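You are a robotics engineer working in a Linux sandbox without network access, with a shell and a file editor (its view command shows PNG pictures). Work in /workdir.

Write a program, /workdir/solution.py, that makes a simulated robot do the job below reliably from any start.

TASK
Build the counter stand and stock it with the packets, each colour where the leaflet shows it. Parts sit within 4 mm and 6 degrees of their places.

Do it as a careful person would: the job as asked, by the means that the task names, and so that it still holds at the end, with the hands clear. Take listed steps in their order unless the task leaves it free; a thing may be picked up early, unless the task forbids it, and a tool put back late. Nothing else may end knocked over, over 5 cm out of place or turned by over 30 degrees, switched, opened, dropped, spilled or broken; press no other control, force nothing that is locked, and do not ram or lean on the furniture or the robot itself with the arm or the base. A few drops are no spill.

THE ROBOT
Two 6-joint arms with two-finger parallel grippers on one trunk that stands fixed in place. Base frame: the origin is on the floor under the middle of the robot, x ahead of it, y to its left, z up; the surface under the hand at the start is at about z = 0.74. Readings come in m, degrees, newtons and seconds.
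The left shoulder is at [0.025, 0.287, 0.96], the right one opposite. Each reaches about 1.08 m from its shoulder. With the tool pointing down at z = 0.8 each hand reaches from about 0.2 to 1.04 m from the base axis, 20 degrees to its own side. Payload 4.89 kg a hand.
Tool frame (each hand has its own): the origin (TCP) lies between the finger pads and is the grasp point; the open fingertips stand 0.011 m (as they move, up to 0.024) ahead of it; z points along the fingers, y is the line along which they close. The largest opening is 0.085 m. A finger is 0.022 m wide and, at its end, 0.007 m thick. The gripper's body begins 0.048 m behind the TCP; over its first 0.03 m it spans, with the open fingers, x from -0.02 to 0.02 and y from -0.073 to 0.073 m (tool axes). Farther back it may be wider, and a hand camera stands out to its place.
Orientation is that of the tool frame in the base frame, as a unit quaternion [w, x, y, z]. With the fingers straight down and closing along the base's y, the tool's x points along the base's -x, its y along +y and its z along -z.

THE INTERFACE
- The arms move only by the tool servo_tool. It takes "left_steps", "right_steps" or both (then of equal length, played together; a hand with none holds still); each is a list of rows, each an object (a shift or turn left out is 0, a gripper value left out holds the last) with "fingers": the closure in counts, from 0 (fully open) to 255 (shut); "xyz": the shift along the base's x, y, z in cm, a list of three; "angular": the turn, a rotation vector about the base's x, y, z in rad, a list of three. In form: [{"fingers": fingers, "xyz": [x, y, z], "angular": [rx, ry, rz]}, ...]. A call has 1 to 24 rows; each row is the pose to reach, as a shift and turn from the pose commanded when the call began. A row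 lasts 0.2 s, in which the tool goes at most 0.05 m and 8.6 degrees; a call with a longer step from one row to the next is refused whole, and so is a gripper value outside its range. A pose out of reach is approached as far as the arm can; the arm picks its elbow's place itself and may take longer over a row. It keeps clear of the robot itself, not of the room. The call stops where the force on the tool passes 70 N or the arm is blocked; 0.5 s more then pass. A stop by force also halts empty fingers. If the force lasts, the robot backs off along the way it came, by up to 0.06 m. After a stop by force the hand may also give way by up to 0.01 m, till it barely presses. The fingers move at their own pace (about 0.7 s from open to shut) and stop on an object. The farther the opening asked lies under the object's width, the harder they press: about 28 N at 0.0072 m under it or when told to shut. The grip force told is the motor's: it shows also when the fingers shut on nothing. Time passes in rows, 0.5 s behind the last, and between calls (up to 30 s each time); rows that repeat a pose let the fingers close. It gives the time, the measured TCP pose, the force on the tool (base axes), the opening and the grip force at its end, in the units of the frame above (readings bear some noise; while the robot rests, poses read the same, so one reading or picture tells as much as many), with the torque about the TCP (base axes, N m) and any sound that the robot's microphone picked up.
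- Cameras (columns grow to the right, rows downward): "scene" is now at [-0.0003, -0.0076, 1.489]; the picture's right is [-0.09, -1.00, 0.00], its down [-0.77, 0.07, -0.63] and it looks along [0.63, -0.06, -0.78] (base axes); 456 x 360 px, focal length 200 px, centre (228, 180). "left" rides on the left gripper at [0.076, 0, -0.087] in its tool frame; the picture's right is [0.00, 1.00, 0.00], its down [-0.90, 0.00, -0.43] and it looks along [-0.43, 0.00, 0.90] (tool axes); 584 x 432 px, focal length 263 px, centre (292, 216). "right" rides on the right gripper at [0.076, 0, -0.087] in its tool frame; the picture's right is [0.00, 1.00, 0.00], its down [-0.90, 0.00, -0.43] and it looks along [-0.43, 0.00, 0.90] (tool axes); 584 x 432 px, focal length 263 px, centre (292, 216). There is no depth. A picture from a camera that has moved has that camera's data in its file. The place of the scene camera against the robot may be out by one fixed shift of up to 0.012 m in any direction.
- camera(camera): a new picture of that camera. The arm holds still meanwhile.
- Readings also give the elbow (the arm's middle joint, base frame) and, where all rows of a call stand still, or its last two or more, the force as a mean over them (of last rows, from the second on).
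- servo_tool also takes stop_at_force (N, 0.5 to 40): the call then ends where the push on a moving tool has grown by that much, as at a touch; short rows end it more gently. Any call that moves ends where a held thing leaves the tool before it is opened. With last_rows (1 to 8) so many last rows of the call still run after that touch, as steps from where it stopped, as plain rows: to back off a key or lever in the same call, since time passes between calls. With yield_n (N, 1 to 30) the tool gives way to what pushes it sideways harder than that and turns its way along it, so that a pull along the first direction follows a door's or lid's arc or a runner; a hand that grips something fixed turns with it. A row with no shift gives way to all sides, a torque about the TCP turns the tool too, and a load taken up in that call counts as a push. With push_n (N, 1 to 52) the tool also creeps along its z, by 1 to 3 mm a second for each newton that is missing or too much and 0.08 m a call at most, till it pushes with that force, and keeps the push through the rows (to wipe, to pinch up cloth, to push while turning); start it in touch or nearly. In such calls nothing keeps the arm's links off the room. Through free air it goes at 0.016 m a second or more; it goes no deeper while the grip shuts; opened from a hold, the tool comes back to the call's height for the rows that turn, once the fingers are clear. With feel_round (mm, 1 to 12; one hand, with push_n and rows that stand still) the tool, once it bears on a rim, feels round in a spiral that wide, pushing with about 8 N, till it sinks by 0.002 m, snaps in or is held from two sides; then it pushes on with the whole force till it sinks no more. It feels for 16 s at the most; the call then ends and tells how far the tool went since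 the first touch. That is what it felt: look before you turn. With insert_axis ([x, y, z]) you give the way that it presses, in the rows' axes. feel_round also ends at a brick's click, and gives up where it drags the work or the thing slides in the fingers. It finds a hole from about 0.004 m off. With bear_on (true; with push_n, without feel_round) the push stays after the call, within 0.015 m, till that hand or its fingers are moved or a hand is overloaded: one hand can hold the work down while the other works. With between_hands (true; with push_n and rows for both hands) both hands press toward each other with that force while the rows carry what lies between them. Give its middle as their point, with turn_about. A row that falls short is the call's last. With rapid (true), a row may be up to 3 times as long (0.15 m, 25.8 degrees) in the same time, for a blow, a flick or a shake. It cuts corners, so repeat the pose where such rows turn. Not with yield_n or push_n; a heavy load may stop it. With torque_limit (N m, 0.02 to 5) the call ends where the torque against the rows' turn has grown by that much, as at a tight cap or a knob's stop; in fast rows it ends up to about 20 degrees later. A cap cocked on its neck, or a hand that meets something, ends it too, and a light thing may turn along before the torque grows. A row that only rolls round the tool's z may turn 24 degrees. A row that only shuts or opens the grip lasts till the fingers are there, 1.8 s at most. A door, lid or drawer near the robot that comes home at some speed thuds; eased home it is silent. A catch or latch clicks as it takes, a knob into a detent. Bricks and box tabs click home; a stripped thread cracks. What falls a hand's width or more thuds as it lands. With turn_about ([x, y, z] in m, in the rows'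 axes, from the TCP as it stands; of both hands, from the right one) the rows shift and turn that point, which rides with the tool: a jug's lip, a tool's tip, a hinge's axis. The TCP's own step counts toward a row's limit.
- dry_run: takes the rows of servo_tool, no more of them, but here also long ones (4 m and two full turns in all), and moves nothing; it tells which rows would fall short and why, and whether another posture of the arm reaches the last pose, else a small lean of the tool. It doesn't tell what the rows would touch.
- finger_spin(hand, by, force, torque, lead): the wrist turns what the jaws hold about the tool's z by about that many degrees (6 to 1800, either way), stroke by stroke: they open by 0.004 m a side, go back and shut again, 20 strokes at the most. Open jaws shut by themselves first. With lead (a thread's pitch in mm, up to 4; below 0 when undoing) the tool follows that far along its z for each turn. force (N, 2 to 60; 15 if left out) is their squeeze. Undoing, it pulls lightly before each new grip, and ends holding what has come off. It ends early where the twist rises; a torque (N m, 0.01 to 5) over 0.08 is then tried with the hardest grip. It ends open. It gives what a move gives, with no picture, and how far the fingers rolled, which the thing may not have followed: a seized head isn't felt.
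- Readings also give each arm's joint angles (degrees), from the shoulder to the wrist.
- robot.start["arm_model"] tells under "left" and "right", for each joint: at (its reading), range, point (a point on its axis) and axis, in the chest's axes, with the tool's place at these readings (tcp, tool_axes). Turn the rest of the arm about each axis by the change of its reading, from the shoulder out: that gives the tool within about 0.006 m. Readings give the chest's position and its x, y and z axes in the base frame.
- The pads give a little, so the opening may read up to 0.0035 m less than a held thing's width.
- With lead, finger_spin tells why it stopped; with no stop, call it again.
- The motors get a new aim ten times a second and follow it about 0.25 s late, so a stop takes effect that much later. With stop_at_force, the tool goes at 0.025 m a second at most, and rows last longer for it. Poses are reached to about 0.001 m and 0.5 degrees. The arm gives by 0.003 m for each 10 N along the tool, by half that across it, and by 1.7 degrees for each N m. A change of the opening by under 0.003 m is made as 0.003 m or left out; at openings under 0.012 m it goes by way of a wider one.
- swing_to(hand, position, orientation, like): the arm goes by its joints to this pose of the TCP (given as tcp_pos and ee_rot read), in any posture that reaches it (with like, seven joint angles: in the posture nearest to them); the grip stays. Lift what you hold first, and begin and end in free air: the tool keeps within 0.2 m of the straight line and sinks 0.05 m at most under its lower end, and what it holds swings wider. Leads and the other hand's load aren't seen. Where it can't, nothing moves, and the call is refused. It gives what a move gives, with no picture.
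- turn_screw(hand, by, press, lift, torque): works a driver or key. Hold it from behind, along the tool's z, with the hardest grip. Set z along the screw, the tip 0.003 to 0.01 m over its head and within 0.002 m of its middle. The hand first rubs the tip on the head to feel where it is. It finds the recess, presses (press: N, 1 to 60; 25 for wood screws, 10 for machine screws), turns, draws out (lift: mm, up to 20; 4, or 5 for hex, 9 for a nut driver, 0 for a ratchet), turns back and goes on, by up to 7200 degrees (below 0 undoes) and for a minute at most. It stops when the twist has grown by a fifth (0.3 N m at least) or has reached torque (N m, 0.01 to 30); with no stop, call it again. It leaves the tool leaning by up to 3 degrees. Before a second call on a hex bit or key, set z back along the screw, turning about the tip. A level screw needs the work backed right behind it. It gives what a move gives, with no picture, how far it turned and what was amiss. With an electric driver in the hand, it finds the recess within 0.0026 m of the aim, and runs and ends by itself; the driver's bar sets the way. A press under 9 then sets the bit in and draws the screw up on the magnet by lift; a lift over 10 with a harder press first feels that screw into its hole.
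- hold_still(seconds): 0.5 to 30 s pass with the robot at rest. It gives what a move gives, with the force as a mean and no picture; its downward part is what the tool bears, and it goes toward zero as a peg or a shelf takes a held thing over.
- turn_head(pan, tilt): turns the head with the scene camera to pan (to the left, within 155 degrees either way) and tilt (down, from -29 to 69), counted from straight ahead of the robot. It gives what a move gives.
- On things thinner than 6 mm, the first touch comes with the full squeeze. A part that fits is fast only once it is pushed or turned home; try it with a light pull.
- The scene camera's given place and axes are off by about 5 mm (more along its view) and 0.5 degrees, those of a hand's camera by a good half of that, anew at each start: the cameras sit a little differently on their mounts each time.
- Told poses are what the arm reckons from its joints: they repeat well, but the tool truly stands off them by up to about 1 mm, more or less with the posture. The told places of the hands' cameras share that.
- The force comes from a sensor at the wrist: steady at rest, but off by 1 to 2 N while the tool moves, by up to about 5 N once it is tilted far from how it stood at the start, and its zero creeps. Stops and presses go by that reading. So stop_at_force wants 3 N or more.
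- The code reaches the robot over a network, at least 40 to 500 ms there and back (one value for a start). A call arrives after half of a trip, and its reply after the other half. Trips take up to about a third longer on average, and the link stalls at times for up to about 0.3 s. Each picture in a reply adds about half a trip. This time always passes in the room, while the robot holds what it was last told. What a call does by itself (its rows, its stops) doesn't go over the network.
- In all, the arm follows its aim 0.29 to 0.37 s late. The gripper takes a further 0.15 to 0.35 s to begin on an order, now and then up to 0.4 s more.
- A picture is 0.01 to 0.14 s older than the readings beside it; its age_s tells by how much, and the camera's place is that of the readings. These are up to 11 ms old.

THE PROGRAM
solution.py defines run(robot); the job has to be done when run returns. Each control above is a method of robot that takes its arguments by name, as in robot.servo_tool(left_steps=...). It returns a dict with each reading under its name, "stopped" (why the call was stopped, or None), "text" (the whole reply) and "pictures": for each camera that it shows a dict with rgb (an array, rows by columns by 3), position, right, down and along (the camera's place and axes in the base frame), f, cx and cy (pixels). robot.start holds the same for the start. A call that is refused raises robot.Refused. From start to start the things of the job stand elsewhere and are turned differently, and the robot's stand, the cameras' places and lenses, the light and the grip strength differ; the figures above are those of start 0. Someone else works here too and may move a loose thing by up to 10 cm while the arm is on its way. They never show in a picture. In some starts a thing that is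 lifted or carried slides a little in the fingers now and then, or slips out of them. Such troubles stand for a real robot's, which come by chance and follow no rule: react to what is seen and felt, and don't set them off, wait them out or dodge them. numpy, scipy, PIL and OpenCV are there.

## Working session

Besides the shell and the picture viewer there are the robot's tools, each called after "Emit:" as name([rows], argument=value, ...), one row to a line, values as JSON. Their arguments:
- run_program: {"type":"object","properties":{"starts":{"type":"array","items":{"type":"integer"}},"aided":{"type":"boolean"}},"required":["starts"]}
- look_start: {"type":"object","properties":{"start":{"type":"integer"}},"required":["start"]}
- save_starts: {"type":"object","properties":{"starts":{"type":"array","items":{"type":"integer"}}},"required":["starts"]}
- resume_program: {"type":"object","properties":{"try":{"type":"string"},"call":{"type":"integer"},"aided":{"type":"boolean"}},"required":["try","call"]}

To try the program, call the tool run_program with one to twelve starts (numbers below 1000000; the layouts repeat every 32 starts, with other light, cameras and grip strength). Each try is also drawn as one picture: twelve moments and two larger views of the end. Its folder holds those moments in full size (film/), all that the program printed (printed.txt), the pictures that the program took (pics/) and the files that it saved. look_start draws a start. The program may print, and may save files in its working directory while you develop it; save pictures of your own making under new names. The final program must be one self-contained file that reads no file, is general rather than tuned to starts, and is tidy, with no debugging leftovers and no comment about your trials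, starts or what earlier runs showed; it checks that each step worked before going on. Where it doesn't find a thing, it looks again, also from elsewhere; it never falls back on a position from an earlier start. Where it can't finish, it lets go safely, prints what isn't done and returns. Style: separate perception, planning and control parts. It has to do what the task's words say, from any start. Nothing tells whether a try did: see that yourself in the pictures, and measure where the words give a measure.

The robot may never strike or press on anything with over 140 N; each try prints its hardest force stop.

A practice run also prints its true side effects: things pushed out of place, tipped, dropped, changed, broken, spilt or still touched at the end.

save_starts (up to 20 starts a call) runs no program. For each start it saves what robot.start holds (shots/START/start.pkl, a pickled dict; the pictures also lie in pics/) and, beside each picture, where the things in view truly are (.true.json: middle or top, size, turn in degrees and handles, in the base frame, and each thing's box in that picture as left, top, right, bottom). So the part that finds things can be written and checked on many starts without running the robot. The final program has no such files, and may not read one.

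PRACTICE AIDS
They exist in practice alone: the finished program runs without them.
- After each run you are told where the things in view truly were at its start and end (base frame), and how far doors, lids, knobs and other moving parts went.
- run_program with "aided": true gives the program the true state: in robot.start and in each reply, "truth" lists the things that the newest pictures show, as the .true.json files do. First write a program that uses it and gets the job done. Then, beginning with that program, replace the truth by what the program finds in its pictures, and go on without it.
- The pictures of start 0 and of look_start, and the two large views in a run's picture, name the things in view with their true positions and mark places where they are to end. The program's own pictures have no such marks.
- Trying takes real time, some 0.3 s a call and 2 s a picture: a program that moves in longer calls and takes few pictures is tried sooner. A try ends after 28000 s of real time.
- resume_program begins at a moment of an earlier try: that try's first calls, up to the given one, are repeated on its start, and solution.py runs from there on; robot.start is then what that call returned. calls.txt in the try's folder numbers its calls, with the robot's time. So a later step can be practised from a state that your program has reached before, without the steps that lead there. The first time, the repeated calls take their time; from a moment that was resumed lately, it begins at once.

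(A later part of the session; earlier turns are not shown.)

View /workdir/dev/a.png

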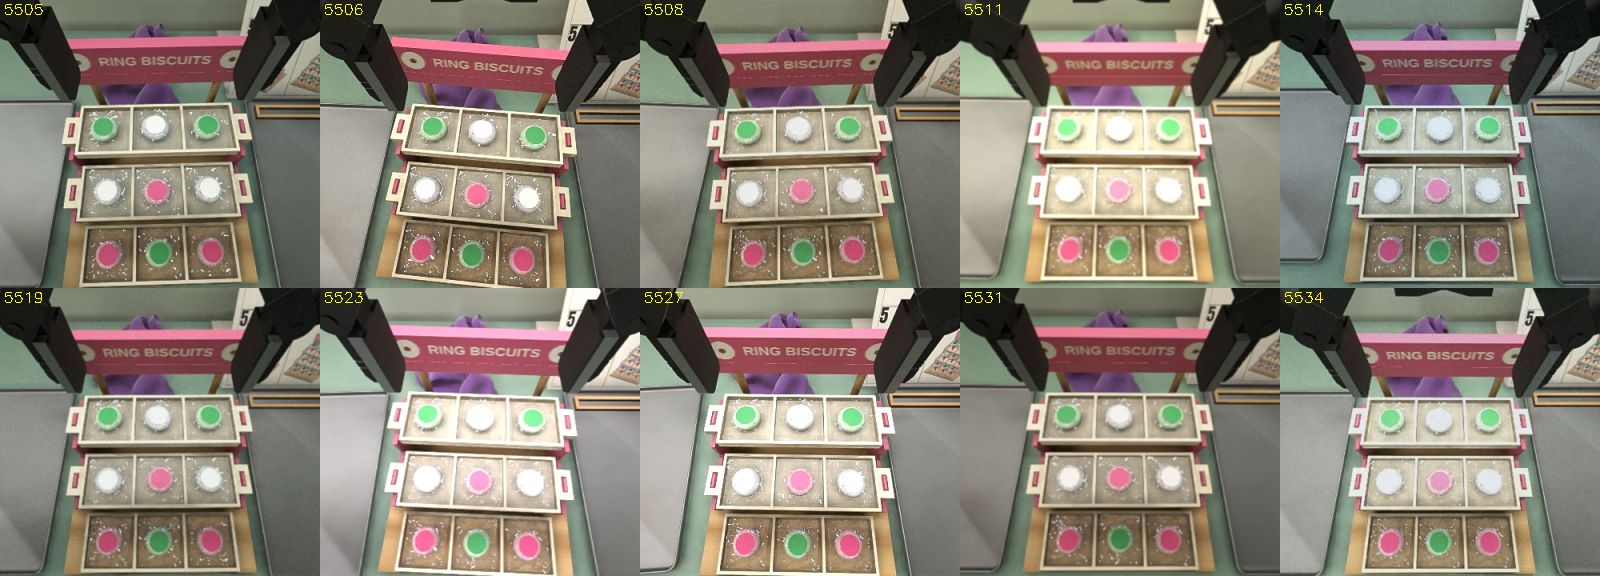

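View /workdir/runs/049_start5519/film.png

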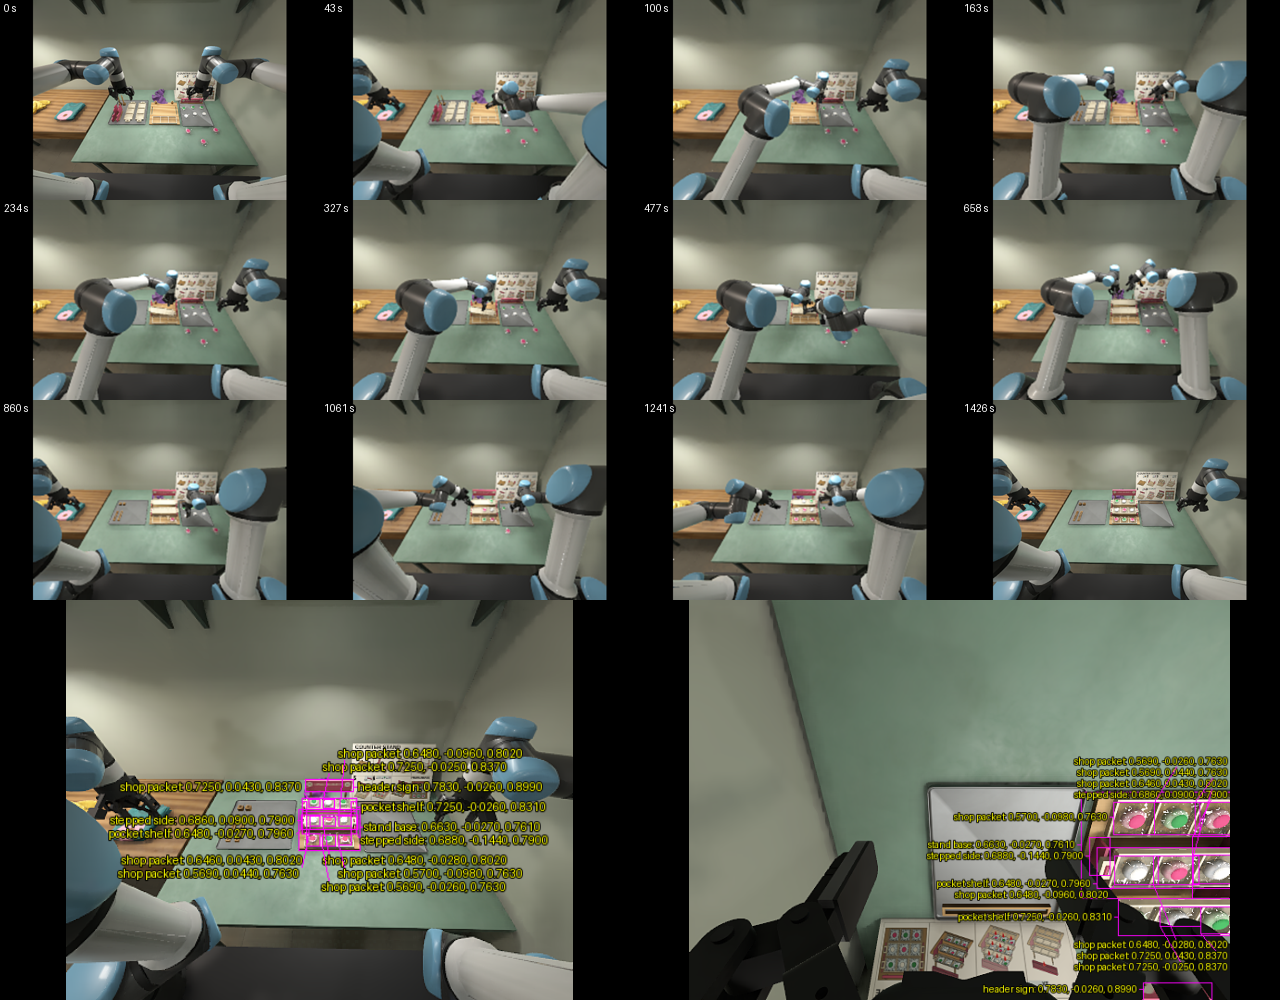

